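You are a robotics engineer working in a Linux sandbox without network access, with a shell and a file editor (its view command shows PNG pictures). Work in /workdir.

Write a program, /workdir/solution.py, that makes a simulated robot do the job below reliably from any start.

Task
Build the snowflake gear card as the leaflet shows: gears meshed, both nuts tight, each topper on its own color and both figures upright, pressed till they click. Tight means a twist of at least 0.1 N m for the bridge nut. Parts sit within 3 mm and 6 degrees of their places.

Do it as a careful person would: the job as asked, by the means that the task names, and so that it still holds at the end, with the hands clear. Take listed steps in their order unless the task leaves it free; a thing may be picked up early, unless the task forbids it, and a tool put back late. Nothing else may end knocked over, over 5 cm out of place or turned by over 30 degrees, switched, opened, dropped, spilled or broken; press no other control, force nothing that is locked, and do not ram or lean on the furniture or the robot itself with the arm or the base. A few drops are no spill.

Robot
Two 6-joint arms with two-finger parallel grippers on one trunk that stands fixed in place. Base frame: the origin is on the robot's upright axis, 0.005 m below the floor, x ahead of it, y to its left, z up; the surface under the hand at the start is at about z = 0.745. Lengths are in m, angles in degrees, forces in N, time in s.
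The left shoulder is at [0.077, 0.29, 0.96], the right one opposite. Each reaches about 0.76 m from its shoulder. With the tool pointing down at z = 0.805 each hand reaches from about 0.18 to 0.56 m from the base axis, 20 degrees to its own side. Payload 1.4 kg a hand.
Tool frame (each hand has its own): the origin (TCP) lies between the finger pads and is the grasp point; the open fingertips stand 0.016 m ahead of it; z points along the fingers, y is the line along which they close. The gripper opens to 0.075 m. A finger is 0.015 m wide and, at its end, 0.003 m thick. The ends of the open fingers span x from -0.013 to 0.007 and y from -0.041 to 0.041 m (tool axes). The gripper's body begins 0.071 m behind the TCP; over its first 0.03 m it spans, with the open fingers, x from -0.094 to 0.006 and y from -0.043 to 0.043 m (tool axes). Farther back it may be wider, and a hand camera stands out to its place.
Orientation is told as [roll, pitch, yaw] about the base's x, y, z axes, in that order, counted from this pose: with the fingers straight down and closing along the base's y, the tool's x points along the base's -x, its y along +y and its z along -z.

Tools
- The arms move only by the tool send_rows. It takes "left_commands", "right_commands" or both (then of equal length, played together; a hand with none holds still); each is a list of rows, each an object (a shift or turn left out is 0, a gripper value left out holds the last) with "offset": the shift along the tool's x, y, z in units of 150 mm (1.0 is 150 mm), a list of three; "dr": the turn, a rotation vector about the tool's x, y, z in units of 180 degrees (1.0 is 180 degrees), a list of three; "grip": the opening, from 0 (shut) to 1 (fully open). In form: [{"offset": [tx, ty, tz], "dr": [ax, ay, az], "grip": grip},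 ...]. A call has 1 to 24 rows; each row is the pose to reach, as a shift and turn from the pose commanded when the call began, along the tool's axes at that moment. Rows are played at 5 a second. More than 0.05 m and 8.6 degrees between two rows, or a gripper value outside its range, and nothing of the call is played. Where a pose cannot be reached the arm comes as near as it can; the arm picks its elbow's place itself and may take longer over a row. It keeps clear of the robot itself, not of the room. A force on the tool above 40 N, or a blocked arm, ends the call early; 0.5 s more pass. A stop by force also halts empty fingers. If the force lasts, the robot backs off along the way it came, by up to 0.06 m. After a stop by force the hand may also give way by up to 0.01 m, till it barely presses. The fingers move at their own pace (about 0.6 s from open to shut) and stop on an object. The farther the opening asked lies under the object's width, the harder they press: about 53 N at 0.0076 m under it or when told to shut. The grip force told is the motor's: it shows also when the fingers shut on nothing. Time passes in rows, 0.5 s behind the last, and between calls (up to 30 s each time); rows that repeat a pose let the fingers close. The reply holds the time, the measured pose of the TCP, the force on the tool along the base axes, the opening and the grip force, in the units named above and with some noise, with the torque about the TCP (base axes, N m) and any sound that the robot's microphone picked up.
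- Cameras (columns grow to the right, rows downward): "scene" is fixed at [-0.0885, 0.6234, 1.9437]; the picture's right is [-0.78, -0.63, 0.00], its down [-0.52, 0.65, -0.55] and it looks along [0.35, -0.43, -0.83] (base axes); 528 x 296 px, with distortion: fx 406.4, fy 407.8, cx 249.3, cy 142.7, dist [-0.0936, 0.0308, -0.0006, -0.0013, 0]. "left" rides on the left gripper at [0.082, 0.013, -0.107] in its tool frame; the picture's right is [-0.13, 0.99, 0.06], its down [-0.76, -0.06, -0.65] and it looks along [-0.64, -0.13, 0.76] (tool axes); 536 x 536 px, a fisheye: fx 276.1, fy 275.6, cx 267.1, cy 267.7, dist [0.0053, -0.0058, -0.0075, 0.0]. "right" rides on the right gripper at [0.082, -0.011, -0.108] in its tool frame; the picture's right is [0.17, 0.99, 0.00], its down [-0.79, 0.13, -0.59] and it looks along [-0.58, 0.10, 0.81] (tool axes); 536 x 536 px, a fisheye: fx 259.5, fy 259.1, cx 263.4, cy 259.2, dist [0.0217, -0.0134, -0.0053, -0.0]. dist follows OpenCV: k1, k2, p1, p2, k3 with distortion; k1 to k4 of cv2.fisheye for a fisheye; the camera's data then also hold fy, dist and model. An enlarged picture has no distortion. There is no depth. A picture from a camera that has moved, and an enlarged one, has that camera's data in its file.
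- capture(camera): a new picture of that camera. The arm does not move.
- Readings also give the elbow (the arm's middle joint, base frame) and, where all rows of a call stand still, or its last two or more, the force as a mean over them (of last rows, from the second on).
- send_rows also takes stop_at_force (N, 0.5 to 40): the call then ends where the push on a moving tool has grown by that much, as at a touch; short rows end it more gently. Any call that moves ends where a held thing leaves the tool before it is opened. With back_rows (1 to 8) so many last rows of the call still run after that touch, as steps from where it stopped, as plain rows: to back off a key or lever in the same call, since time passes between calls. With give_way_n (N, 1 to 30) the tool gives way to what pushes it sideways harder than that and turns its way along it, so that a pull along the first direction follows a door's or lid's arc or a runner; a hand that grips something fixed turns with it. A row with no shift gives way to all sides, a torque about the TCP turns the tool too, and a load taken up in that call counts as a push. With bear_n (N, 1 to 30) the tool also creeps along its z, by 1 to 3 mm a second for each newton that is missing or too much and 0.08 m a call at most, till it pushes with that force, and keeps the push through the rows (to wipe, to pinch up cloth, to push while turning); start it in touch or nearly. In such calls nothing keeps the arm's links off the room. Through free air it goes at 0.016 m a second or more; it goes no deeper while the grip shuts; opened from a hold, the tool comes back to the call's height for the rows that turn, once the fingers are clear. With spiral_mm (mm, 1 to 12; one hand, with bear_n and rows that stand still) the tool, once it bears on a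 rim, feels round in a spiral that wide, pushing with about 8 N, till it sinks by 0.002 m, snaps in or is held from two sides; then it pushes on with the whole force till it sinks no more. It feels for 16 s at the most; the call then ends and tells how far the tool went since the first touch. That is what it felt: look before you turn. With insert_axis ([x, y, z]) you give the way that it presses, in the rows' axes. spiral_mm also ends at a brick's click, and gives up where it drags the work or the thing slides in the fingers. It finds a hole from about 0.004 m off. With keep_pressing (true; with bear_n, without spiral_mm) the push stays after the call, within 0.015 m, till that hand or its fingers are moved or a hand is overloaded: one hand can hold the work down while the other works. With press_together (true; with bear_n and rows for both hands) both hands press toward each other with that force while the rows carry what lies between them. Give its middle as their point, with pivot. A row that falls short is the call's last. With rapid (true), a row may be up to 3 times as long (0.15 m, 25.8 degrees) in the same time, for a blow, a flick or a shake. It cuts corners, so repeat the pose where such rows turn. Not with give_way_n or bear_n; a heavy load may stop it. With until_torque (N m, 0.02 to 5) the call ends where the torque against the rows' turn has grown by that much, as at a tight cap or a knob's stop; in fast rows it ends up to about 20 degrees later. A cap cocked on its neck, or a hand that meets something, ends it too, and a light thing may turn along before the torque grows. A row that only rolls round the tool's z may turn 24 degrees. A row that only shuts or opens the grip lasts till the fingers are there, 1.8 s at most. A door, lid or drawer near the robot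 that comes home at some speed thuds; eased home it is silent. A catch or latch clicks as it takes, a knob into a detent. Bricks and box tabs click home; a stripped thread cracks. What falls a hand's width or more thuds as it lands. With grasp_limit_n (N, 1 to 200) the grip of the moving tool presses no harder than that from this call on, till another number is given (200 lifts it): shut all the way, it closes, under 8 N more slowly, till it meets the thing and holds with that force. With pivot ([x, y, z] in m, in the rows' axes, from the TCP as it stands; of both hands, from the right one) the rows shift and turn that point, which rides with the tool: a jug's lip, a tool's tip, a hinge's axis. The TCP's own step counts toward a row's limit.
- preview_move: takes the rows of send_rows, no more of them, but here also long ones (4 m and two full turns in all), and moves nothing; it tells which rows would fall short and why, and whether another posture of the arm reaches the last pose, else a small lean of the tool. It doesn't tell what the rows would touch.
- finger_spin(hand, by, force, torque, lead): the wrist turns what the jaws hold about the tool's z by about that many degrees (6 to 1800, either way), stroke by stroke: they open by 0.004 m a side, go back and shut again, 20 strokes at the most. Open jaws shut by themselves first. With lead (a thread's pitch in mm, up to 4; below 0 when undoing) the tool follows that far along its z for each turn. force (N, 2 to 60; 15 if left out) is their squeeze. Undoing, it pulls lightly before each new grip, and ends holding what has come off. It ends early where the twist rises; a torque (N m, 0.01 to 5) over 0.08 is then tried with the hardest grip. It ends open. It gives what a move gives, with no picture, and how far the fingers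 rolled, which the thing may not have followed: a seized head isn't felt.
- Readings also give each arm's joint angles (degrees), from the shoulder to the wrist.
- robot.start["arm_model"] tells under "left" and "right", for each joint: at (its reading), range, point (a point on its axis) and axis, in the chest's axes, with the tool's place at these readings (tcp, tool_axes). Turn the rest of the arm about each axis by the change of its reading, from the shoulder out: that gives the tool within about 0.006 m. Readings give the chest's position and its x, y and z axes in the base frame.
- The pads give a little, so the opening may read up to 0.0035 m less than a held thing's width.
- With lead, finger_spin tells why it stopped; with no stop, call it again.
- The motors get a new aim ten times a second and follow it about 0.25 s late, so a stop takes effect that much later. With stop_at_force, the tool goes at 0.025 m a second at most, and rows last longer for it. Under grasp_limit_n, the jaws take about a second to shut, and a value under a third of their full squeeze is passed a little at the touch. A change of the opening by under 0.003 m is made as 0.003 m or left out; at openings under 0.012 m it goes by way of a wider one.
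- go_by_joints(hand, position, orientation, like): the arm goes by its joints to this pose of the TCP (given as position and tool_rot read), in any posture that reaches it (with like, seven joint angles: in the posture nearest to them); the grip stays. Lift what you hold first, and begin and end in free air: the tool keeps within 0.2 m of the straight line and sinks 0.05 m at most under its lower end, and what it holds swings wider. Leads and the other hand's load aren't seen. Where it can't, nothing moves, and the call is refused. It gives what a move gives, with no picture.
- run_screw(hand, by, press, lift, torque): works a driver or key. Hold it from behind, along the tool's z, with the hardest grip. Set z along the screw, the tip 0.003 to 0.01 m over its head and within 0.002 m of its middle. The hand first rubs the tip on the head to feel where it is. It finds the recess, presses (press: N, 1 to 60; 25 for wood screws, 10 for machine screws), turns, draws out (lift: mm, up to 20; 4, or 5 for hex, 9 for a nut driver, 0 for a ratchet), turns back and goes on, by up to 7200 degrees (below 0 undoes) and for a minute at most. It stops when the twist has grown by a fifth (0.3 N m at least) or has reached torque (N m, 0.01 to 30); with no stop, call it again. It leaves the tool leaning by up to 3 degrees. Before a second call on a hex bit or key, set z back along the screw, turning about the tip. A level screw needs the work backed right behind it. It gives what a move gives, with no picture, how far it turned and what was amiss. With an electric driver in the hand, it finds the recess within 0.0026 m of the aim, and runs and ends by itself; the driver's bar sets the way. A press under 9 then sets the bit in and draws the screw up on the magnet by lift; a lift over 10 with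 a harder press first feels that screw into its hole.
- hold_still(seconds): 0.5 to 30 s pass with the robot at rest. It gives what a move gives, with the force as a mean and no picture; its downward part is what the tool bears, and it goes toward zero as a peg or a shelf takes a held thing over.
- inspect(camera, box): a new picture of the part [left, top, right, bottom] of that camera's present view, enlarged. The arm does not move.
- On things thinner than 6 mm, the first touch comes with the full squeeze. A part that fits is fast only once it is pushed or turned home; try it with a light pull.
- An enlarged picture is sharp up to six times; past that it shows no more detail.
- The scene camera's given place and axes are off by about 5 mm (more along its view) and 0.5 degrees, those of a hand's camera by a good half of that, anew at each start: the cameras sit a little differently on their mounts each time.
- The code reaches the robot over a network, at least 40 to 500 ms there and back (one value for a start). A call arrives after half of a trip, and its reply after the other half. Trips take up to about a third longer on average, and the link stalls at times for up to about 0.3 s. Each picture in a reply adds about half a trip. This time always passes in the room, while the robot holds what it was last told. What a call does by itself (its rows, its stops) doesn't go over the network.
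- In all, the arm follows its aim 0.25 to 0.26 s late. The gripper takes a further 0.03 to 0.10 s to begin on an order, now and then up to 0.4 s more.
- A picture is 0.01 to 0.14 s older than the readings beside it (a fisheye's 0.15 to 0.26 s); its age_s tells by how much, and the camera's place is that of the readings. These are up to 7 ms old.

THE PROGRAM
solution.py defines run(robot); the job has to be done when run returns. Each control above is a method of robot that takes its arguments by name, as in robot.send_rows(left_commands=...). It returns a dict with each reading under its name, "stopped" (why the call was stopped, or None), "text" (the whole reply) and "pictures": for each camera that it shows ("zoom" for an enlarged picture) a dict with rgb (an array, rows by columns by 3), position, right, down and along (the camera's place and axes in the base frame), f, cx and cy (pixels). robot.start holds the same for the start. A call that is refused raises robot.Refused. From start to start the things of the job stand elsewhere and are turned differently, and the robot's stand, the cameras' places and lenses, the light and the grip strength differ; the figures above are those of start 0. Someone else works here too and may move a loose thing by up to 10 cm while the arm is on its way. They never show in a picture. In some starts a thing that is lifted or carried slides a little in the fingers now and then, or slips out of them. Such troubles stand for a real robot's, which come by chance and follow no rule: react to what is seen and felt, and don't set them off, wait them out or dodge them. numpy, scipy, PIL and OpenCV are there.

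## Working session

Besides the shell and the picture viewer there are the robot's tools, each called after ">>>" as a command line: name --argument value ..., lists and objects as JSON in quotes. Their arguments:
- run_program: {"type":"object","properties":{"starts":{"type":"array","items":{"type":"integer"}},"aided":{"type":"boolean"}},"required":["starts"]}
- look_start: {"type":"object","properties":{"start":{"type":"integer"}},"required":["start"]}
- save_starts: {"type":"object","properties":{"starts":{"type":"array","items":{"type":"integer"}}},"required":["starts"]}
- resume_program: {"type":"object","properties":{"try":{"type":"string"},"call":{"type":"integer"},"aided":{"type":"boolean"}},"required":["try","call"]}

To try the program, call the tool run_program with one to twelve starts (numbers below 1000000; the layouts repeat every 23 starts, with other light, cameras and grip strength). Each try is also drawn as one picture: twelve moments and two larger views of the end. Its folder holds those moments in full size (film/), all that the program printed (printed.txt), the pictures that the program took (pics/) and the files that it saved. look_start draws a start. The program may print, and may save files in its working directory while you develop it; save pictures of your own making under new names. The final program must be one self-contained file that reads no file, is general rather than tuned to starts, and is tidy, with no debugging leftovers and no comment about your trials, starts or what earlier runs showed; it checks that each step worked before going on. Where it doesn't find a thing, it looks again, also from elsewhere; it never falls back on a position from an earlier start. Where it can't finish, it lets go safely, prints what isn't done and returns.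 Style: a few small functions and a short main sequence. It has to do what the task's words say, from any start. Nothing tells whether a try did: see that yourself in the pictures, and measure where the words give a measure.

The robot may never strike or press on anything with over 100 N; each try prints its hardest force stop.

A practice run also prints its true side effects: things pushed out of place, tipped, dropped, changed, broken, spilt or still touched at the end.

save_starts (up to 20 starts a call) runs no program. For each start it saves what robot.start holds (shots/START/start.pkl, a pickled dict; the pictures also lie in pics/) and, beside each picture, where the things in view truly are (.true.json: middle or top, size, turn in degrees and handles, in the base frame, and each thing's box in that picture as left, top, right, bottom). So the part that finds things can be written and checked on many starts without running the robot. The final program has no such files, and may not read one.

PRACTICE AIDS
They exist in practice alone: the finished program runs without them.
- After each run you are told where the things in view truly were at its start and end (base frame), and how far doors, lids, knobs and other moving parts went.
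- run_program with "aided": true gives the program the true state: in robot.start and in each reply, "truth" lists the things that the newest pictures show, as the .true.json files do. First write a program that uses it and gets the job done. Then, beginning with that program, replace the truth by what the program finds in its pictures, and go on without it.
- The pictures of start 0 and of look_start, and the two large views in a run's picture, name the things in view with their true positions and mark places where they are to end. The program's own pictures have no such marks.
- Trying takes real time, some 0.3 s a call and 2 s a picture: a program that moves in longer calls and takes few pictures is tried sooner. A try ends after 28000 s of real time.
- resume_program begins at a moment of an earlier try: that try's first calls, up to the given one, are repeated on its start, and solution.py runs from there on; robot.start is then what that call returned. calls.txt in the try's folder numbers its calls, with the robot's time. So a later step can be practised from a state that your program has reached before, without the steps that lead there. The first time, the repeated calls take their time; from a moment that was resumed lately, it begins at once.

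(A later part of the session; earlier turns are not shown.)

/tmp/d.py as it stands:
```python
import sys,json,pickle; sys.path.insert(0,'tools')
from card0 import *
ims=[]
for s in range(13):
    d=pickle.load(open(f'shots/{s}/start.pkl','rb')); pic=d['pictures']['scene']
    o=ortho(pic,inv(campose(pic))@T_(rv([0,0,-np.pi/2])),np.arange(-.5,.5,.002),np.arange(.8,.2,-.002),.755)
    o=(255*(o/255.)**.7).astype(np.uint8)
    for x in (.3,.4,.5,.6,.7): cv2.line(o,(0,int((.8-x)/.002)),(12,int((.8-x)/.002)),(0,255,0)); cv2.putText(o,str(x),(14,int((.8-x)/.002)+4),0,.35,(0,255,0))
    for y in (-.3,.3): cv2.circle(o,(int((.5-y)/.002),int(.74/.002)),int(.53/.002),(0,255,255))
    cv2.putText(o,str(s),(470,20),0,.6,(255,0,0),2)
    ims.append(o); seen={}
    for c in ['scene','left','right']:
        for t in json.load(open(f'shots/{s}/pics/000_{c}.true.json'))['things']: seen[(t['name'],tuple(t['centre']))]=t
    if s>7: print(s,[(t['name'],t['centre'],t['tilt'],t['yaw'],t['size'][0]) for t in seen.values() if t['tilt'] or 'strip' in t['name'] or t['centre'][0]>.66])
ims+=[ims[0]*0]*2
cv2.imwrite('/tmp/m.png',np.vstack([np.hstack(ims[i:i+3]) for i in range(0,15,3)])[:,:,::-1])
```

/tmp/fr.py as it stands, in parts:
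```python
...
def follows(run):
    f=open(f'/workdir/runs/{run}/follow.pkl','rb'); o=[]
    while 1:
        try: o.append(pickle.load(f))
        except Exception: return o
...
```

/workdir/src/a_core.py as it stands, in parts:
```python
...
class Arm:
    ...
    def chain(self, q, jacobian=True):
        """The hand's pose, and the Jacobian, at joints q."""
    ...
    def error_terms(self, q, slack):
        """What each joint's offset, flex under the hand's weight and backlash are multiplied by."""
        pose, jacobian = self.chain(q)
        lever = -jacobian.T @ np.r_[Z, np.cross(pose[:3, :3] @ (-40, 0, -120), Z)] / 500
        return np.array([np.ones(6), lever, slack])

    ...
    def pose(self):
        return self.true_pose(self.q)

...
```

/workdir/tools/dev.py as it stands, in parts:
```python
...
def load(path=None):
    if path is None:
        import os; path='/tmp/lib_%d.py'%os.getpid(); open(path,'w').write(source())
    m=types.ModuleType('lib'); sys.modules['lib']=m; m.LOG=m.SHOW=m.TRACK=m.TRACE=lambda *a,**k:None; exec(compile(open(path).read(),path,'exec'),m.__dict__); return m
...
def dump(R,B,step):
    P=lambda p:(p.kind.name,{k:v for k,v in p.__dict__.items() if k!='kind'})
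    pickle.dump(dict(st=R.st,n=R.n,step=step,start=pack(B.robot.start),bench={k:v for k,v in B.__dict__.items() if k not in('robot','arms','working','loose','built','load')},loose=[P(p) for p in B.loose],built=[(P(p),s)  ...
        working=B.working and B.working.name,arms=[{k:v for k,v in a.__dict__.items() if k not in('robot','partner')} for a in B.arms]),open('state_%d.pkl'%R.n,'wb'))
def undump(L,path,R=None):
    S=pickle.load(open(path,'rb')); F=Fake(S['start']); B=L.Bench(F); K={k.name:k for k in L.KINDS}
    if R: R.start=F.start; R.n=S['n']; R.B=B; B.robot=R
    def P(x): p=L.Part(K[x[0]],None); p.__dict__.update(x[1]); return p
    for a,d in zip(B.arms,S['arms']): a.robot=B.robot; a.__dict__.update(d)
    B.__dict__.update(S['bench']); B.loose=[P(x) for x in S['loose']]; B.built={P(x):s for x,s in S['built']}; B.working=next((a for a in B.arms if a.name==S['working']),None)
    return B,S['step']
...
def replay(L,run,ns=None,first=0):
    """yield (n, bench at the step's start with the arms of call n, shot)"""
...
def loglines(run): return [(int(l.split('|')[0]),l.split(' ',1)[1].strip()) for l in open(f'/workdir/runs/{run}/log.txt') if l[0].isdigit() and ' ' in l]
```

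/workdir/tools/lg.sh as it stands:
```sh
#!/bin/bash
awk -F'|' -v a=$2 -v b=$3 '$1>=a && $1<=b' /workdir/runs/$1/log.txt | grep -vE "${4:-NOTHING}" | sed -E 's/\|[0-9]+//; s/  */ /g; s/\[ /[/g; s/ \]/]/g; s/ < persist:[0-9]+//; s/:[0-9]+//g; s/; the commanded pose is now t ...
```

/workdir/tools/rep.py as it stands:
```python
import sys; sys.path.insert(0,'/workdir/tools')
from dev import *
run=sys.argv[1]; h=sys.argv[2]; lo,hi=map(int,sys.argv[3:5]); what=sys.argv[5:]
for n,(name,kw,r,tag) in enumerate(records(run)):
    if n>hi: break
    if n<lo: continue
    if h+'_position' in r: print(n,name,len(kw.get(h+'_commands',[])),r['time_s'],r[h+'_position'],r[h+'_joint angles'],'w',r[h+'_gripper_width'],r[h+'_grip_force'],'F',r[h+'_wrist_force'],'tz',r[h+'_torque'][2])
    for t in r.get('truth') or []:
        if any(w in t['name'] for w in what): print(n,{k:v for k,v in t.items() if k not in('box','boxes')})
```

View /tmp/m.png

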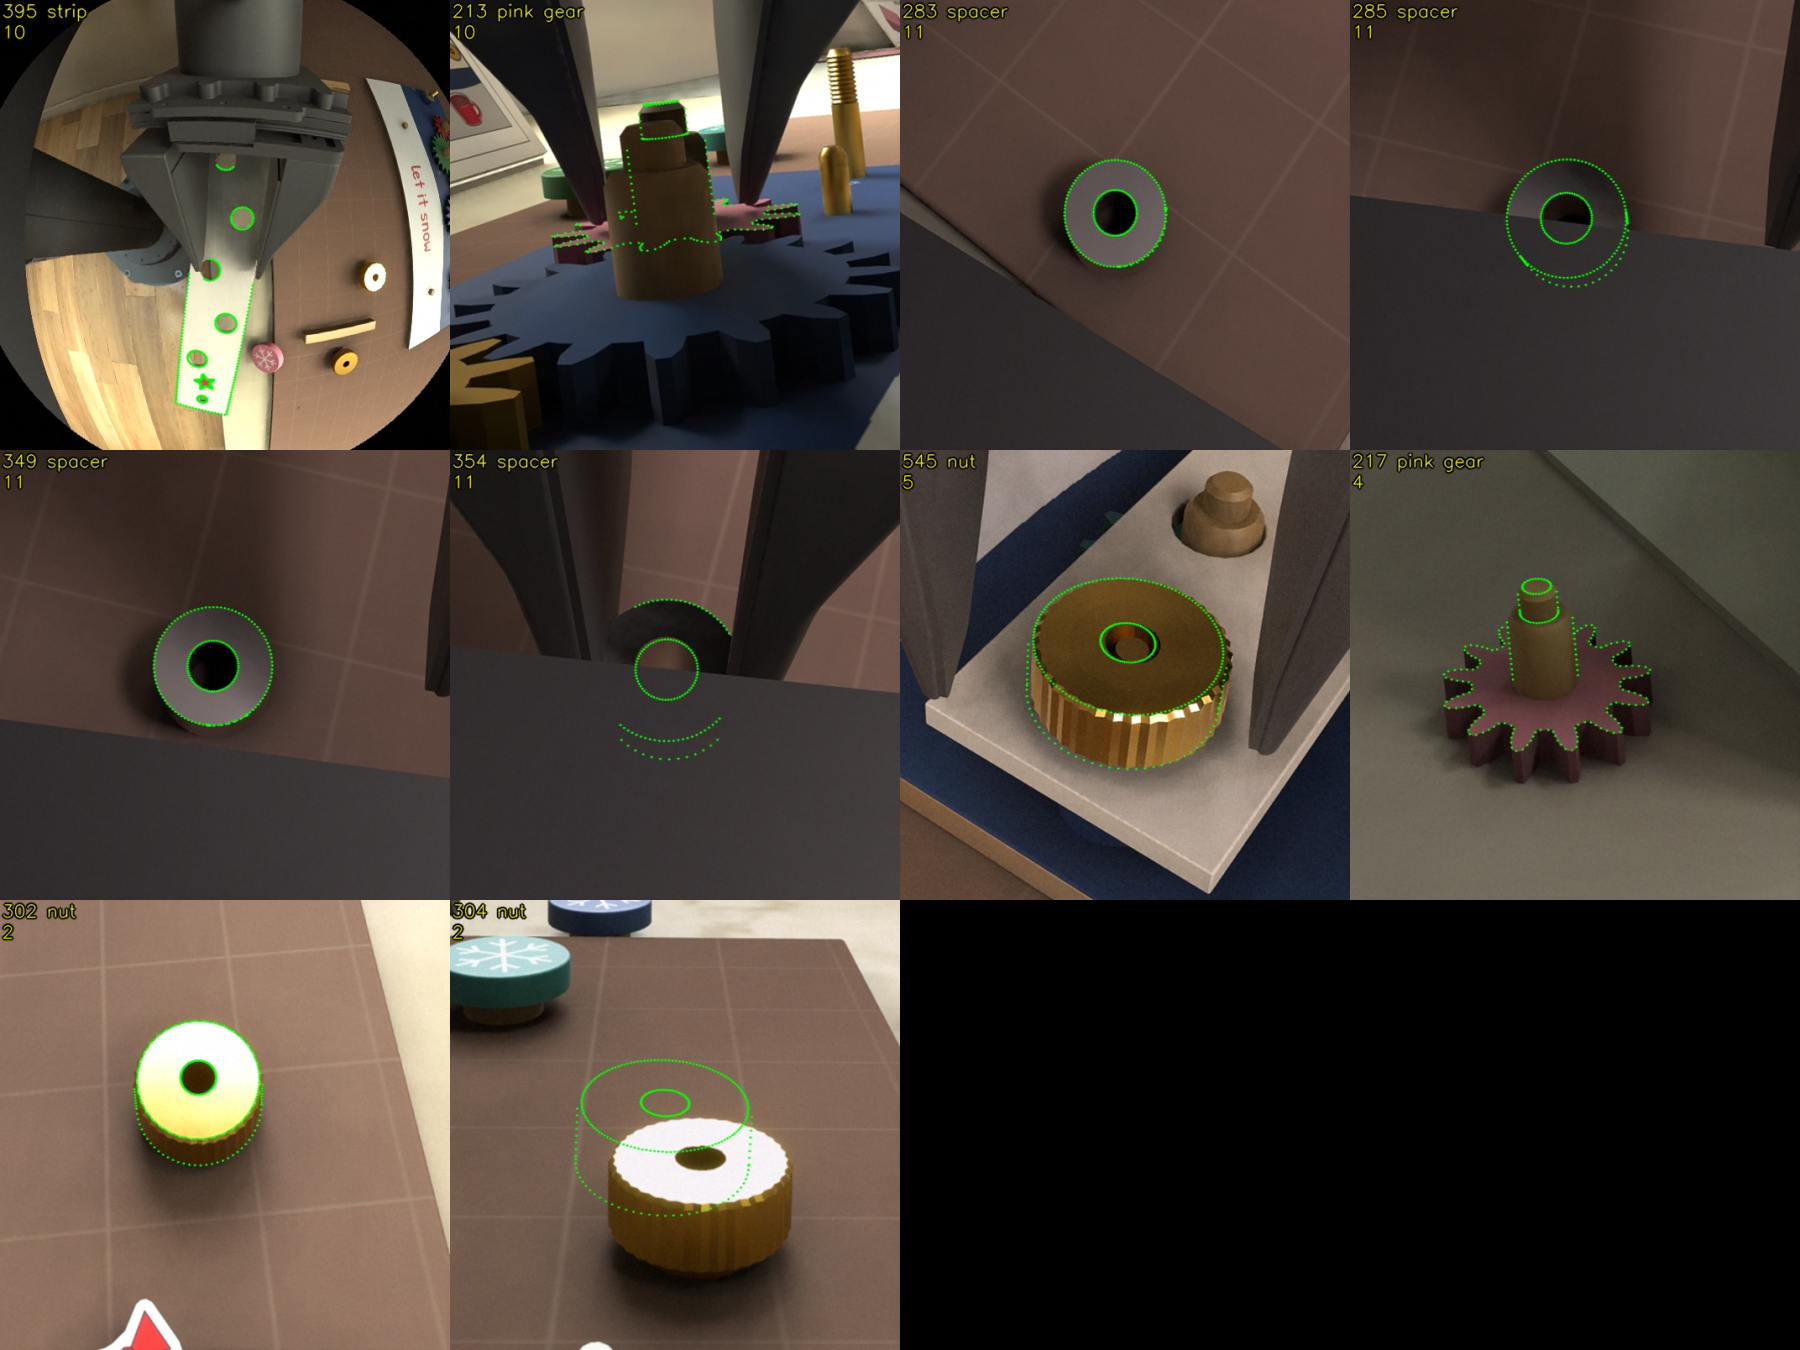

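```bash
cd /workdir && cat > /tmp/pl.py <<'EOF'
import sys; sys.path.insert(0,'/workdir/tools')
from dev import *
L=load(); from lib import *
rays=[]
# pixel of the plate's edge in the (flipped) sheets
for run,size,pts in(('032_start11',450,{283:[(0,193),(430,450)],285:[(0,196),(450,248)],349:[(0,268),(450,324)],354:[(0,196),(450,242)]}),('031_start12',300,{491:[(0,152),(258,169)],496:[(0,208),(250,227)],711:[(0,222),(300,180)],713:[(0,74),(300,100)]})):
    for n,B,s in replay(L,run,pts):
        w=s.rgb.shape[0]
        for p in pts[n]:
            px=w-np.array(p)*w/size; d=s.pose[:3,:3]@np.r_[(px-s.centre)/s.focal,1]; o=s.pose[:3,3]; rays.append((o,d))
            print(run,n,o,[round((o+d*(z-o[2])/d[2])[0],1) for z in(800,830,862,880,900)])
EOF
python /tmp/pl.py
cat > /tmp/tr1.py <<'EOF'
import sys,re; sys.path.insert(0,'/workdir/tools')
from dev import *
L=load(); from lib import *
vec=lambda s,k=0:np.array(re.findall(r'\[([^\]]*)\]',s)[k].split(),float)
for st in map(int,sys.argv[1:]):
    run=f'032_start{st}'; LL=loglines(run); want={}
    for i,(n,l) in enumerate(LL):
        if l.startswith('PICK') and 'strip' not in l and 'man' not in l and 'mug' not in l:
            name=l.split(' None')[0][5:] if 'None' in l else 'topper'; want[n]=(name,vec(l),'e')
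            if LL[i+1][1].startswith('track') and float(LL[i+1][1].split()[1])>.55: want[LL[i+1][0]]=(name,vec(l)+vec(LL[i+1][1]),'s')
    R=[]
    for n,B,s in replay(L,run,want):
        name,p,w=want[n]; T=[np.array([*t['centre'][:2],t['foot_top_z'][0]])*1000 for t in s.truth if name in t['name'] and 'foot_top_z' in t]
        if T: R.append((n,name,w,s.arm.name,p-min(T,key=lambda t:norm(t-p)),s.q/DEG))
    m=np.median([r[4] for r in R],0); print('s',st,'median',m,'mad',np.median([norm(r[4]-m) for r in R]).round(1),[(a.drift.round().tolist(),round(a.fade)) for a in B.arms])
    last=None
    for r in R:
        if 30>norm(r[4]-m)>4.5 and r[1:4]!=last: print('  ',*r[:4],(r[4]-m).round(1),r[5].round()); last=r[1:4]
EOF
(python /tmp/tr1.py 0 1 2 3 4 5 >/tmp/o1 & python /tmp/tr1.py 6 7 8 9 10 11 >/tmp/o2; wait); cat /tmp/o1 /tmp/o2 | sed 's/  */ /g'
```

```text
032_start11 283 [ 159.65 -242.64  959.92] [np.float64(171.2), np.float64(169.1), np.float64(166.8), np.float64(165.4), np.float64(164.0)]
032_start11 283 [ 159.65 -242.64  959.92] [np.float64(172.2), np.float64(169.9), np.float64(167.3), np.float64(165.9), np.float64(164.4)]
032_start11 285 [ 148.88 -237.54  935.69] [np.float64(179.5), np.float64(172.7), np.float64(165.5), np.float64(161.5), np.float64(156.9)]
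032_start11 285 [ 148.88 -237.54  935.69] [np.float64(180.3), np.float64(173.4), np.float64(166.0), np.float64(161.8), np.float64(157.2)]
032_start11 349 [ 156.49 -227.26  939.37] [np.float64(173.3), np.float64(169.7), np.float64(165.8), np.float64(163.7), np.float64(161.2)]
032_start11 349 [ 156.49 -227.26  939.37] [np.float64(174.1), np.float64(170.3), np.float64(166.3), np.float64(164.0), np.float64(161.5)]
032_start11 354 [ 137.62 -232.01  932.28] [np.float64(190.1), np.float64(178.2), np.float64(165.5), np.float64(158.4), np.float64(150.4)]
032_start11 354 [ 137.62 -232.01  932.28] [np.float64(190.5), np.float64(178.5), np.float64(165.7), np.float64(158.5), np.float64(150.5)]
031_start12 491 [ 144.83 -426.64  935.5 ] [np.float64(182.6), np.float64(174.3), np.float64(165.3), np.float64(160.3), np.float64(154.7)]
031_start12 491 [ 144.83 -426.64  935.5 ] [np.float64(182.7), np.float64(174.3), np.float64(165.3), np.float64(160.3), np.float64(154.7)]
031_start12 496 [ 145.33 -425.66  934.75] [np.float64(182.7), np.float64(174.3), np.float64(165.5), np.float64(160.5), np.float64(155.0)]
031_start12 496 [ 145.33 -425.66  934.75] [np.float64(182.5), np.float64(174.3), np.float64(165.4), np.float64(160.4), np.float64(154.9)]
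031_start12 711 [ 144.77 -361.79  955.28] [np.float64(178.4), np.float64(171.9), np.float64(165.0), np.float64(161.1), np.float64(156.7)]
031_start12 711 [ 144.77 -361.79  955.28] [np.float64(178.0), np.float64(171.6), np.float64(164.7), np.float64(160.9), np.float64(156.6)]
031_start12 713 [ 136.23 -374.81  928.19] [np.float64(194.7), np.float64(181.0), np.float64(166.4), np.float64(158.2), np.float64(149.1)]
031_start12 713 [ 136.23 -374.81  928.19] [np.float64(194.3), np.float64(180.7), np.float64(166.2), np.float64(158.1), np.float64(149.0)]
s 0 median [0.62 0.28 3.25] mad 3.5 [([-9.0, 5.0, 3.0], 46), ([6.0, 3.0, 2.0], 43)]
 131 green gear e left [3.1 3.3 0.9] [ 21. 9. 34. -50. 1. 3.]
 133 green gear s left [3.5 3.3 1. ] [ 24. 13. 39. -56. 8. 47.]
 240 spacer s left [3.9 2. 1.5] [ 19. 35. 11. -51. 8. 43.]
 402 nut e left [3.5 2.6 1.2] [ 11. 12. 29. -49. 2. 3.]
 404 nut s left [3.7 2.6 1.4] [ 13. 18. 36. -59. 7. 45.]
 540 nut e right [-3.5 -2.5 -1.4] [ 2. 59. -47. -31. 1. 3.]
 542 nut s right [-3.8 -2. -1.7] [ 3. 62. -41. -39. -1. -6.]
 713 topper e right [-3.1 -3.2 -1.6] [ 6. 54. -35. -42. 1. 3.]
 715 topper s right [-3.9 -1.9 -2. ] [ 7. 60. -36. -46. -5. -13.]
s 1 median [-0.02 -2.96 4.59] mad 2.8 [([8.0, -3.0, 0.0], 34), ([-7.0, -0.0, 5.0], 48)]
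 112 red gear e left [ 1.6 -3.5 2.4] [-52. 21. 21. -54. -0. 1.]
 114 red gear s left [ 1.3 -5.1 3.2] [-54. 22. 29. -63. -4. -22.]
 132 green gear e left [-1.7 6.3 -1.4] [ 1. 58. -41. -35. -0. -0.]
 175 blue gear e left [-2.3 4.8 -0.7] [ -3. 48. -23. -38. -0. -0.]
 210 pink gear e left [-1.8 5.7 -2.1] [ -4. 59. -42. -35. -0. -0.]
 212 pink gear s left [-2.7 5.1 -1.5] [ -5. 48. -13. -63. -1. -4.]
 231 teal gear e left [-3.2 5.7 -0.7] [ 2. 29. 8. -50. -0. -1.]
 233 teal gear s left [-2.9 4.3 -0.3] [ 2. 20. 34. -81. 2. 1.]
 360 nut s left [ 0.6 -3. 3.3] [-49. 33. 13. -61. -2. -11.]
s 2 median [0.74 0.65 5.85] mad 2.7 [([-7.0, 4.0, 3.0], 50), ([8.0, 11.0, 4.0], 36)]
 129 green gear e left [-0.4 -1.1 4.4] [ 6. 49. -27. -30. -1. -2.]
 261 spacer e right [-6.8 -2.6 0. ] [ -1. 51. -32. -33. 5. 2.]
 263 spacer s right [-7.5 -1.6 0.4] [ -1. 46. -9. -54. 4. 2.]
 317 nut e right [-8.5 -0.8 1.2] [-13. 30. 5. -48. 5. 2.]
 319 nut s right [-8.5 -0.4 0.5] [-25. 29. 23. -59. 43. 85.]
 442 nut e right [-8.3 -0.8 1.5] [-10. 35. -4. -44. 5. 2.]
 444 nut s right [-8.1 -1. 0.8] [ -3. 22. 37. -95. -20. -31.]
s 3 median [2.06 2.8 4.16] mad 0.9 [([-6.0, 4.0, 3.0], 48), ([-12.0, 8.0, 5.0], 41)]
 149 yellow gear e left [ 2.9 -2.1 6.6] [-46. 36. -2. -42. 1. 1.]
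 151 yellow gear s left [ 2.3 -2.2 6.8] [-49. 19. 40. -93. -2. -26.]
s 4 median [6.59 2.76 9.97] mad 2.5 [([26.0, 7.0, 7.0], 65), ([5.0, 10.0, 11.0], 48)]
 149 green gear e left [-1.1 0.8 6.7] [ 10. 13. 31. -58. 2. -3.]
 151 green gear s left [-1.4 0.9 5.4] [ 15. 15. 38. -69. -0. 20.]
s 5 median [2.18 2.26 3.06] mad 3.8 [([24.0, 4.0, 0.0], 48), ([4.0, 9.0, 1.0], 50)]
 111 red gear e left [ 3.9 1.1 -2.1] [ -6. 34. 2. -51. -1. 2.]
 224 teal gear s right [2.7 3.7 3.3] [ 62. 68. -51. -44. 3. 2.]
 605 topper e right [-4.9 -5.5 -3.1] [ 1. 63. -43. -56. 1. -1.]
 607 topper s right [-4.4 -6.2 -3.8] [ 1. 74. -54. -61. -3. -5.]
 627 topper e right [-4.3 -1.5 0.3] [-10. 25. 16. -53. 1. -1.]
 673 topper s right [-4.3 -3.6 -2.3] [ -5. 70. -51. -45. 1. -0.]
s 6 median [1.36 4.65 3.8 ] mad 1.5 [([-5.0, 4.0, 3.0], 49), ([-15.0, 8.0, 8.0], 43)]
 255 spacer s right [-4.2 -1.8 4. ] [-14. 64. -39. -27. 15. -49.]
 400 nut e right [-0.9 1.1 6.3] [ 20. 19. 24. -50. 0. 1.]
 404 nut s left [-0. -2.3 8.3] [-62. 67. -48. -41. 3. -17.]
s 7 median [0.18 2.39 0.91] mad 2.4 [([-8.0, 0.0, 0.0], 48), ([-0.0, 1.0, 2.0], 48)]
 163 yellow gear s left [ 1. -4.6 0.4] [-39. 21. 29. -61. -8. -30.]
 760 topper s right [-1.5 -2. -3.9] [ 13. 53. -21. -58. 2. 3.]
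s 8 median [2.03 2.34 4.12] mad 2.3 [([-10.0, 1.0, 5.0], 48), ([7.0, 6.0, 2.0], 43)]
 149 yellow gear e left [-1.2 3.9 -2. ] [ 14. 40. -8. -39. 1. 2.]
 211 teal gear s right [-0.5 3.6 5.3] [ 67. 59. -34. -26. -0. -50.]
 318 nut s left [ 0.3 -3. 6.2] [-59. 63. -40. -43. 2. -0.]
s 9 median [-0.04 0.52 1.25] mad 1.2 [([-1.0, 1.0, -2.0], 48), ([-2.0, -3.0, 0.0], 48)]
 343 nut s left [ 1.4 -2.9 3.8] [-55. 63. -40. -33. -1. -6.]
s 10 median [ 8.33 -0.25 4.49] mad 5.4 [([7.0, -9.0, 1.0], 52), ([26.0, -10.0, 4.0], 61)]
 109 red gear e left [-8.4 2.4 -1. ] [ 4. 39. -8. -43. -2. -0.]
 111 red gear s left [-7.8 2. -0.6] [ 4. 32. 14. -68. -1. 3.]
 128 green gear e left [-7.7 4.6 -0.3] [ -2. 55. -35. -42. -2. -0.]
 130 green gear s left [-7.9 3.9 -0.9] [ -2. 57. -32. -47. -1. 1.]
 147 yellow gear e left [-3.2 -3.7 -0.1] [-39. 36. -3. -45. -2. 0.]
 149 yellow gear s left [-3.1 -4.3 -0.2] [-38. 23. 31. -85. -9. -11.]
 166 blue gear e left [-5.5 0.1 0. ] [-18. 40. -10. -42. -2. -0.]
 168 blue gear s left [-5.2 -0.2 -0.7] [-17. 26. 26. -84. -6. -6.]
 185 pink gear e left [-7.7 6.7 -1.7] [ -2. 64. -43. -62. -3. -0.]
 187 pink gear s left [-7.6 6.5 -2.9] [ -1. 73. -52. -67. -7. -5.]
 258 teal gear e left [-5.2 2.9 -0.3] [-15. 57. -40. -34. -2. 0.]
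 260 teal gear s left [-4.6 2.7 -0.9] [-14. 37. 12. -91. -3. -1.]
 277 spacer e left [-6.6 1.5 0.2] [ -9. 39. -6. -45. -2. -0.]
 279 spacer s left [-6.6 1.2 -0.7] [ -9. 36. 10. -63. -3. -5.]
 933 topper s right [-2. 4.2 -2.6] [ 7. 67. -50. -46. -0. -3.]
 960 topper e right [ 5.6 -3. 0.4] [ -8. 36. -4. -46. 0. -2.]
 962 topper s right [ 4.5 -2.1 0.1] [ -7. 37. 8. -61. 7. 27.]
 1035 topper e right [ 4.4 -1.7 12.6] [ 30. 17. 27. -57. -0. -5.]
 1038 topper s right [ 3.5 -0.9 15.1] [ 42. 9. 66. -103. -5. 106.]
 1246 topper e right [ 5.4 -5.6 1.7] [-12. 27. 12. -52. 0. -2.]
 1248 topper s right [ 5.7 -5.9 2.2] [-13. 29. 20. -59. -9. -52.]
 1336 topper e right [ 4.9 -2.8 -0.2] [ -7. 43. -16. -41. 1. -2.]
 1339 topper s right [ 4.7 -2.6 0.4] [ -3. 44. -5. -41. 5. 108.]
s 11 median [1.85 2.34 0.76] mad 1.2 [([-1.0, 2.0, 0.0], 48), ([9.0, 1.0, -2.0], 44)]
```

```bash
cd /workdir && python tools/rep.py 032_start2 none 302 304 nut | cut -c1-100; tools/lg.sh 032_start2 327 347 'card'; tools/lg.sh 032_start8 358 402 'card|track'; cat > /tmp/fr3.py <<'EOF'
import sys; sys.path.insert(0,'/tmp')
from fr import *
rows=[]
for st in range(12):
    run=f'032_start{st}'; B,_=undump(L,sorted(glob.glob(f'/workdir/runs/{run}/state_*.pkl'))[0]); A={a.name:a for a in B.arms}
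    for f in follows(run):
        if f['by'][-2:] in(['pick','lower'],['lift','glide'],['tighten','lower']) and f['n']<760:
            a=A[f['arm']]; J=a.chain(f['q'])[1]; rows.append(dict(st=st,arm=a.name,J=J,q=f['q'],tr=f['aim']-f['q'],lead=f['lead'],lev=a.error_terms(f['q'],a.slack)[1],by=f['by'][-1],err=J@(f['q']-f['path'][-1]),mv=f['path'][-1]-f['path'][0]))
pickle.dump(rows,open('/tmp/fr.pkl','wb'))
rows=[r for r in rows if norm(r['err'][:3])<7]
for by in('lower','glide'):
    E=np.array([r['err'][:3] for r in rows if r['by']==by]); print(by,len(E),'now',E.mean(0),E.std(0))
W=np.array([1,1,1,150,150,150])
def design(r):
    cols=[]
    for j in(1,2,3):
        for v in(r['lead'][j],r['lead'][j]*abs(r['lev'][j]),1,r['lev'][j]): cols.append(r['J'][:,j]*v*DEG)
    for j in(0,4,5): cols.append(r['J'][:,j]*r['lead'][j]*DEG)
    return np.array(cols).T
def solve(rows):
    A=np.vstack([design(r)*W[:,None] for r in rows]); b=np.concatenate([r['J']@r['tr']*W for r in rows]); x=np.linalg.lstsq(A,b,rcond=None)[0]; return x,(A@x-b).reshape(-1,6)
x,res=solve(rows); print(x[:12].reshape(3,4),x[12:]); print('lever range',np.percentile([r['lev'][1:4] for r in rows],[5,50,95],axis=0))
for by in('lower','glide'): print(by,res[[r['by']==by for r in rows]].std(0))
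for st in range(12):
  o=[]
  for arm in('left','right'):
    R=[r for r in rows if r['st']==st and r['arm']==arm]
    if len(R)<8: continue
    A=np.vstack([np.array([r['J'][:,j]*r['lead'][j]*DEG for j in(1,2)]+[r['J'][:,j]*DEG for j in(1,2)]).T*W[:,None] for r in R]); b=np.concatenate([(r['J']@r['tr']-design(r)@x)*W for r in R]); y=np.linalg.lstsq(A,b,rcond=None)[0]
    o.append(f"{len(R)} {y} {(A@y-b).reshape(-1,6).std(0)[:3]}")
  print(st,*o)
EOF
python /tmp/fr3.py
```

```text
302 {'name': 'bridge nut', 'centre': [0.561, -0.336, 0.759], 'size': [0.022, 0.022, 0.011], 'yaw': -
303 {'name': 'bridge nut', 'centre': [0.561, -0.336, 0.759], 'size': [0.022, 0.022, 0.011], 'yaw': -
304 {'name': 'bridge nut', 'centre': [0.561, -0.336, 0.759], 'size': [0.022, 0.022, 0.011], 'yaw': -
327 carry 0.2
330 track 0.97 3 [-0.54 -0.27 0.3] [-0.14 0.09 -0.] tilt 0.8
330 seen [-3.19 -2.14 23.54] [-0.77 0.15 0.83]
331 lower 25 [7.65 -5.4 8.69] bias [-0. -0. -2.5]
333 track 0.15 3 [1.66 -0.62 -1.72] [-2.77 3.92 0.] tilt 2.6
333 FREE False [8.52 5.36 8.84] [1.59 -1.66 -0.69]
347 track 0.27 4 [-5.55 4.71 -1.22] [-2.07 2.99 67.49] tilt 1.6
347 TROUBLE 2 sight < examine < clear_the_way < fit_part the part is not where it was
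358 seen [283.25 -125.53 9.94] [-0.83 0.24 90.16]
358 carry 0.3
362 seen [-0.4 -0.25 33.48] [-0.05 0.64 -0.01]
365 seen [-2.16 -0.55 19.09] [0.18 -0.06 0.33]
366 at [-1.58 -1.28 12.47] 0.03
367 at [-1.81 -0.33 12.78] -0.04
370 seen [0.1 -2.3 15.31] [0.01 -0.72 -0.13]
371 at [2.76 -0.61 11.55] 0.04
372 at [1.52 2.78 12.05] -0.09
375 seen [-1.83 -1.64 15.96] [0.38 -0.2 -0.02]
376 at [-1.67 -1.53 12.05] -0.03
377 at [-1.07 2.04 12.36] -0.04
380 seen [-0.29 -0.75 16.2] [0.16 -1.3 -0.05]
381 at [2.39 -0.05 11.84] 0.05
382 at [3.24 0.93 12.33] -0.08
385 seen [-3.72 -0.45 16.99] [0.43 0.04 0.15]
386 at [-4.02 0.42 11.98] 0.0
387 at [0.54 2.54 12.27] -0.08
390 seen [1.56 -2.3 18.28] [0.57 -0.02 -0.06]
391 at [2.3 -0.35 11.89] -0.03
392 at [1.27 0.53 12.05] -0.05
395 seen [-0.37 1.38 17.48] [-0.03 -0.15 -0.06]
396 at [-0.13 1.05 12.1] -0.04
397 at [-0.74 2.75 12.47] 0.0
400 seen [-1.56 -1.83 16.36] [0.49 -0.43 0.05]
401 at [-0.36 -0.8 5.85] -0.01
401 ON after 7
lower 277 now [ 0.11 -0.03  0.95] [0.86 0.94 1.36]
glide 481 now [-0.52  0.15 -1.84] [0.77 0.85 1.77]
[[ 0.71  0.21  0.12 -0.3 ]
 [ 0.01  1.17 -0.19  0.18]
 [ 0.45  1.34 -0.02  0.08]] [0.15 0.27 0.23]
lever range [[ 0.53  0.36 -0.01]
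 [ 0.88  0.51  0.05]
 [ 1.1   0.62  0.16]]
lower [0.75 0.68 1.22 0.34 0.45 0.32]
glide [0.67 0.65 1.23 0.23 0.42 0.23]
0 43 [ 0.03 -0.07  0.05 -0.04] [0.79 0.68 1.17] 34 [-0.01  0.07  0.01  0.  ] [1.04 0.64 1.69]
1 29 [0.01 0.02 0.01 0.03] [0.66 0.69 1.3 ] 36 [ 0.07 -0.09  0.02  0.  ] [0.56 0.61 1.29]
2 39 [-0.11  0.1  -0.05  0.02] [0.49 0.59 1.1 ] 31 [ 0.17 -0.15  0.03 -0.01] [0.7  0.73 1.12]
3 50 [ 0.03 -0.02  0.01 -0.02] [0.63 0.51 0.96] 15 [-0.   -0.02 -0.08  0.03] [0.38 0.54 0.31]
4 22 [-0.05  0.06 -0.02 -0.04] [0.55 0.58 1.04] 9 [-1.48e+10 -1.17e+10 -3.72e-02  1.21e-02] [0.26 0.34 0.21]
5 28 [ 0.1  -0.01 -0.01 -0.04] [0.52 0.44 0.82] 41 [-0.03  0.04  0.02  0.01] [0.6  0.55 0.91]
6 61 [-0.06  0.03  0.05 -0.02] [0.71 0.66 1.73] 12 [-0.02 -0.03 -0.03  0.  ] [0.5  0.51 0.81]
7 45 [ 0.05 -0.08 -0.01  0.01] [0.91 0.55 1.38] 15 [-0.09  0.03 -0.09  0.04] [0.5  0.59 0.43]
8 34 [ 0.07 -0.05  0.02 -0.04] [0.72 0.62 0.74] 23 [ 0.04 -0.02 -0.03  0.01] [0.62 0.52 0.76]
9 35 [ 0.03 -0.01  0.02 -0.03] [0.64 0.73 1.  ] 25 [ 0.03 -0.06  0.05 -0.07] [0.55 0.52 0.94]
10 56 [-0.02 -0.    0.    0.01] [0.75 0.61 1.36] 12 [ 0.26 -0.18  0.07 -0.06] [0.48 0.42 1.12]
11 38 [-0.03  0.04  0.03  0.04] [0.52 0.6  0.86] 25 [ 0.03 -0.   -0.03  0.03] [0.62 0.66 0.74]
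```

```bash
cd /workdir && wc -l src/* && cat src/a_core.py
```

```text
  289 src/a_core.py
  208 src/b_vision.py
  238 src/c_kit.py
   53 src/d_calib.py
  207 src/e_bench.py
  115 src/f_plan.py
  294 src/g_handle.py
   92 src/h_main.py
 1496 total
"""Builds the snowflake gear card.

Robot poses are in millimetres and radians. The kit is described in its own units (the card is
220 units long); how many millimetres a unit has is measured at the start.
"""
import contextlib
import functools
import itertools

import cv2
import numpy as np
from numpy.linalg import inv, norm
from scipy import fft, ndimage, optimize
from scipy.spatial import KDTree
from scipy.spatial.transform import Rotation

DEG = np.pi / 180
X, Y, Z = np.eye(3)


class Trouble(Exception):
    """A step did not work out."""


class Stopped(Trouble):
    """The robot ended a move early."""


# ---------------------------------------------------------------- geometry

def frame(shift=(0, 0, 0), turn=(0, 0, 0)):
    pose = np.eye(4)
    pose[:3, :3] = cv2.Rodrigues(np.array(turn, float))[0]
    pose[:3, 3] = shift
    return pose


def apply(pose, points):
    return np.asarray(points, float) @ pose[:3, :3].T + pose[:3, 3]


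def apply_each(poses, points):
    return points @ np.swapaxes(poses[..., :3, :3], -1, -2) + poses[..., None, :3, 3]


def rotvec(pose):
    return Rotation.from_matrix(pose[:3, :3]).as_rotvec()


def yaw(pose):
    return np.arctan2(pose[1, 0] - pose[0, 1], pose[0, 0] + pose[1, 1])


def tilt(pose):
    return np.arccos(min(1, pose[2, 2]))


def wrap(angle, period=2 * np.pi):
    return (angle + period / 2) % period - period / 2


def between(a, b, share):
    """The pose that share of the straight way from a to b."""
    step = inv(a) @ b
    return a @ frame(step[:3, 3] * share, rotvec(step) * share)


def raised(pose, height):
    return frame(Z * height) @ pose


def hand_pose(point, heading, lean):
    """Jaws level, the camera looking along heading, the fingers leaning that way by lean."""
    return frame(point, Z * heading) @ frame(turn=Y * (np.pi - lean))


# ---------------------------------------------------------------- arms

LINKS = [((0, 0, 0), Z), ((20, 0, 0), Y), ((0, 0, 264), Y), ((245, 0, 60), Y), ((0, 0, -73.9), X), ((0, 0, 0), Z)]
TOOL = frame((-44.5, 0, -166.4), Y * np.pi)
JOINT_RANGE = np.array([[-140, -85, -66, -175, -85, -116], [140, 110, 83, -3, 85, 116]]) * DEG
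STIFFNESS = np.array([80, 80, 80, 10, 10, 10]) * 1e3      # N mm per radian
FRICTION = np.array([.25, .8, .41, .36, .35, .32]) * DEG  # how far a joint trails its command
SAG = np.array([0, .1, .08, .02, 0, 0]) * DEG


class Arm:
    """One arm. `q` are the joints as read, `aim` as commanded; `pose` is where the hand truly is."""

    def __init__(self, robot, name):
        self.robot, self.name, self.partner = robot, name, None
        self.side = 1 if name == "left" else -1
        self.shoulder = np.array([60, 300 * self.side, 960.])
        self.errors = np.zeros((3, 6))                    # per joint: offset, flex, backlash
        self.slack, self.drift, self.fade = np.zeros(6), np.zeros(3), 50
        self.strain, self.clicks = 0, 0
        self.q = self.aim = self.joints(self.read_pose(robot.start))
        self.read(robot.start)
        self.mount = self.told_mount = inv(self.read_pose(robot.start)) @ camera_pose(robot.start["pictures"][name])

    def chain(self, q, jacobian=True):
        """The hand's pose, and the Jacobian, at joints q."""
        pose, points, axes = frame(self.shoulder), [], []
        for (shift, axis), angle in zip(LINKS, q):
            pose = pose @ frame(shift, axis * angle)
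            points.append(pose[:3, 3])
            axes.append(pose[:3, :3] @ axis)
        pose = pose @ TOOL
        return (pose, np.c_[np.cross(axes, pose[:3, 3] - points), axes].T) if jacobian else pose

    def joints(self, poses):
        """The joints that give a pose, or each of many; NaN beyond the arm's length."""
        wrist = np.moveaxis(poses @ inv(TOOL), (-2, -1), (0, 1))
        x, y, z = (wrist[n, 3] - self.shoulder[n] for n in range(3))
        swing = np.arctan2(y, x)
        outward = wrist[0] * np.cos(swing) + wrist[1] * np.sin(swing)
        across = wrist[1] * np.cos(swing) - wrist[0] * np.sin(swing)
        pitch = np.arctan2(outward[2], wrist[2, 2])
        out, up = np.hypot(x, y) - 20 + 73.9 * np.sin(pitch), z + 73.9 * np.cos(pitch)
        fore = np.hypot(245, 60)
        cosine = (out ** 2 + up ** 2 - 264 ** 2 - fore ** 2) / (2 * 264 * fore)
        bend = np.arccos(np.where(abs(cosine) < 1, cosine, np.nan))
        lift = np.arctan2(out, up) - np.arctan2(fore * np.sin(bend), 264 + fore * cosine)
        elbow = bend - np.arctan2(245, 60)
        return np.stack([swing, lift, elbow, pitch - lift - elbow, -np.arcsin(np.clip(across[2], -1, 1)),
                         np.arctan2(across[0], across[1])], -1)

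    def error_terms(self, q, slack):
        """What each joint's offset, flex under the hand's weight and backlash are multiplied by."""
        pose, jacobian = self.chain(q)
        lever = -jacobian.T @ np.r_[Z, np.cross(pose[:3, :3] @ (-40, 0, -120), Z)] / 500
        return np.array([np.ones(6), lever, slack])

    def drift_at(self, q):
        """The hand lies a fixed way from where its joints put it, but less so as the elbow straightens."""
        outward = abs(self.drift[0] * np.cos(q[..., :1]) + self.drift[1] * np.sin(q[..., :1])) + 1e-6
        return self.drift * np.minimum(1, self.fade * np.sin((q[..., 2:3] + 1.33) / 2) / outward)

    def true_pose(self, q, terms=None):
        terms = self.error_terms(q, self.slack) if terms is None else terms
        return frame(self.drift_at(q)) @ self.chain(q + (self.errors * terms).sum(0), False)

    @property
    def pose(self):
        return self.true_pose(self.q)

    def readings(self, poses, error):
        drift, moved = self.drift, poses.copy()
        for _ in range(8):
            moved[..., :3, 3] = poses[..., :3, 3] - drift
            q = self.joints(moved) - error
            drift, before = self.drift_at(q), drift
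            if not (abs(drift - before) > .02).any():
                break
        return q

    def solve(self, pose):
        """The joint readings at which the hand is truly at a pose."""
        q = self.readings(pose, np.array([1, .5, 0]) @ self.errors)
        return self.readings(pose, (self.errors * self.error_terms(q, self.slack)).sum(0)) if np.isfinite(q).all() else q

    def margin(self, poses):
        """How far the joints stay from their limits at each pose; negative where it is out of reach."""
        q = self.readings(poses, np.array([1, .5, 0]) @ self.errors)
        return np.nan_to_num(np.minimum(q - JOINT_RANGE[0], JOINT_RANGE[1] - q).min(-1), nan=-1)

    def read_pose(self, reply):
        turn = Rotation.from_euler("xyz", reply[self.name + "_tool_rot"], degrees=True).as_rotvec()
        return frame(np.multiply(reply[self.name + "_position"], 1000), turn) @ frame(turn=Y * np.pi)

    def note(self, pose):
        q = self.joints(pose)
        self.q, self.slack = q, np.clip(self.slack + (q - self.q) / (.2 * DEG), -1, 1)

    def read(self, reply):
        self.note(self.read_pose(reply))
        self.width, self.twist = reply[self.name + "_gripper_width"] * 1000, reply[self.name + "_torque"][2]
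        self.clicks += any(line.startswith("heard") and ("snap" in line or "click" in line) for line in reply["text"].splitlines())
        return reply

    def call(self, control, **arguments):
        try:
            return getattr(self.robot, control)(**arguments)
        except self.robot.Refused as refusal:
            raise Trouble(refusal) from None

    def resync(self, aim):
        """Commands an absolute pose, so that the commanded pose is known again."""
        pose, self.aim, self.strain = self.chain(aim, False), self.q, 0
        angles = Rotation.from_matrix((pose @ frame(turn=Y * np.pi))[:3, :3]).as_euler("xyz", degrees=True)
        with contextlib.suppress(Trouble):
            self.read(self.call("go_by_joints", hand=self.name, position=(pose[:3, 3] / 1000).tolist(), orientation=angles.tolist()))
            self.aim = aim

    def divide(self, a, b, rapid):
        """The rows that lead from one aim to the next."""
        size = np.max(norm((self.chain(a)[1] @ (b - a)).reshape(2, 3), axis=1) / (40, .14))
        return np.linspace(a, b, int(size / (3 if rapid else 1)) + 2)[1:]

    def play(self, aims, opening=None, **options):
        """Commands the joint aims, five a second."""
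        if not np.isfinite(aims).all():
            raise Trouble("out of reach")
        aims = [step for a, b in zip([self.aim] + aims, aims) for step in self.divide(a, b, "rapid" in options)]
        grip = {} if opening is None else {"grip": float(np.clip(opening / 75, 0, 1))}
        for first in range(0, len(aims), 24):
            batch, origin = aims[first:first + 24], inv(self.chain(self.aim, False))
            steps = [origin @ self.chain(aim, False) for aim in batch]
            rows = [{"offset": (s[:3, 3] / 150).round(9).tolist(), "dr": (rotvec(s) / np.pi).round(9).tolist(), **grip}
                    for s in steps]
            reply = self.read(self.call("send_rows", **{self.name + "_commands": rows}, **options))
            self.aim = batch[-1]
            if reply["stopped"] or "out of reach" in reply["text"]:
                self.partner.read(reply)
                for arm in (self.partner, self):
                    arm.resync(arm.q)
                raise Stopped(reply["stopped"]) if reply["stopped"] else Trouble("out of reach")

    def grip(self, opening):
        self.play([self.aim], opening)

    def press(self, force):
        """Pushes straight down with a force (N) on what the hand touches."""
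        before, self.strain = self.strain, -force * self.chain(self.q)[1][2] / STIFFNESS
        self.play([self.aim + (self.strain - before) * share for share in (.25, .5, .75, 1, 1)])

    def follow(self, path, **options):
        """Runs through joint readings, leading each joint by its friction."""
        aims, last, lead, self.strain = [], self.q, np.zeros(6), 0
        for q in path:
            lead, last = np.clip(lead + (q - last) / (.03 * DEG), -1, 1), q
            aims.append(q + lead * FRICTION - SAG)
        TRACK(self, path, lead)
        self.play(aims + aims[-1:], **options)
        TRACK(self)

    def swing(self, pose, dodge=lambda pose: pose, **options):
        """Goes to a pose, all joints together; dodge shifts each pose on the way out of harm."""
        q = self.solve(pose)
        if not np.isfinite(q).all():
            raise Trouble("out of reach")
        way = [self.true_pose(self.q + (q - self.q) * s) for s in np.linspace(0, 1, 30)]
        way = np.array([self.q] + [self.solve(dodge(step)) for step in way] + [q])
        way = way[np.isfinite(way).all(1)]
        speeds = np.array([self.chain(a)[1] @ (b - a) for a, b in zip(way, way[1:])])
        rows = np.r_[0, np.cumsum(np.maximum(norm(speeds[:, :3], axis=1) / 20, norm(speeds[:, 3:], axis=1) / (4 * DEG)))]
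        times = eased(int(rows[-1]) + 2) * rows[-1]
        self.follow(np.transpose([np.interp(times, rows, joint) for joint in way.T]), **options)

    def glide(self, pose, pace=8, **options):
        """Goes to a pose along a straight line, by about pace mm a row."""
        here = self.pose
        step = inv(here) @ pose
        count = int(max(norm(step[:3, 3]) / pace, norm(rotvec(step)) / (4 * DEG))) + 2
        shift = self.q - self.solve(here)
        self.follow([self.solve(between(here, pose, s)) + shift for s in eased(count)], **options)

    def lift(self, height):
        self.glide(raised(self.pose, height))

    def lower(self, pose, height, bias=(0, 0, 0)):
        """Comes straight down to a pose from that height, aiming off by bias. Returns by how much it missed."""
        heights = height * np.r_[1, 1, 1 - eased(int(height / 3) + 2)]
        self.follow([self.solve(frame(Z * step + bias) @ pose) for step in heights])
        LOG("   lower %.0f" % height, (self.pose - pose)[:3, 3], "bias", np.array(bias))
        return (self.pose - pose)[:3, 3]

    def shot(self, picture):
        self.note(camera_pose(picture) @ inv(self.told_mount))
        return Shot(picture, self)

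    def look(self):
        return self.shot(self.call("capture", camera=self.name)["pictures"][self.name])

    def zoom(self, point, radius):
        """An enlarged picture of what lies within radius of a point."""
        lens = Shot(self.robot.start["pictures"][self.name], self)
        centre = apply(inv(lens.pose), point)
        pixels = lens.project(centre + radius * np.array([X, -X, Y, -Y]))
        half = np.clip(np.ptp(pixels, axis=0).max() / 2, 45, 200)
        middle = np.clip(pixels.mean(0), half, np.array(lens.rgb.shape[1::-1]) - half - 1)
        box = np.r_[middle - half, middle + half].astype(int).tolist()
        return self.shot(self.call("inspect", camera=self.name, box=box)["pictures"]["zoom"])


def eased(count):
    return (1 - np.cos(np.arange(1, count + 1) * np.pi / count)) / 2
```

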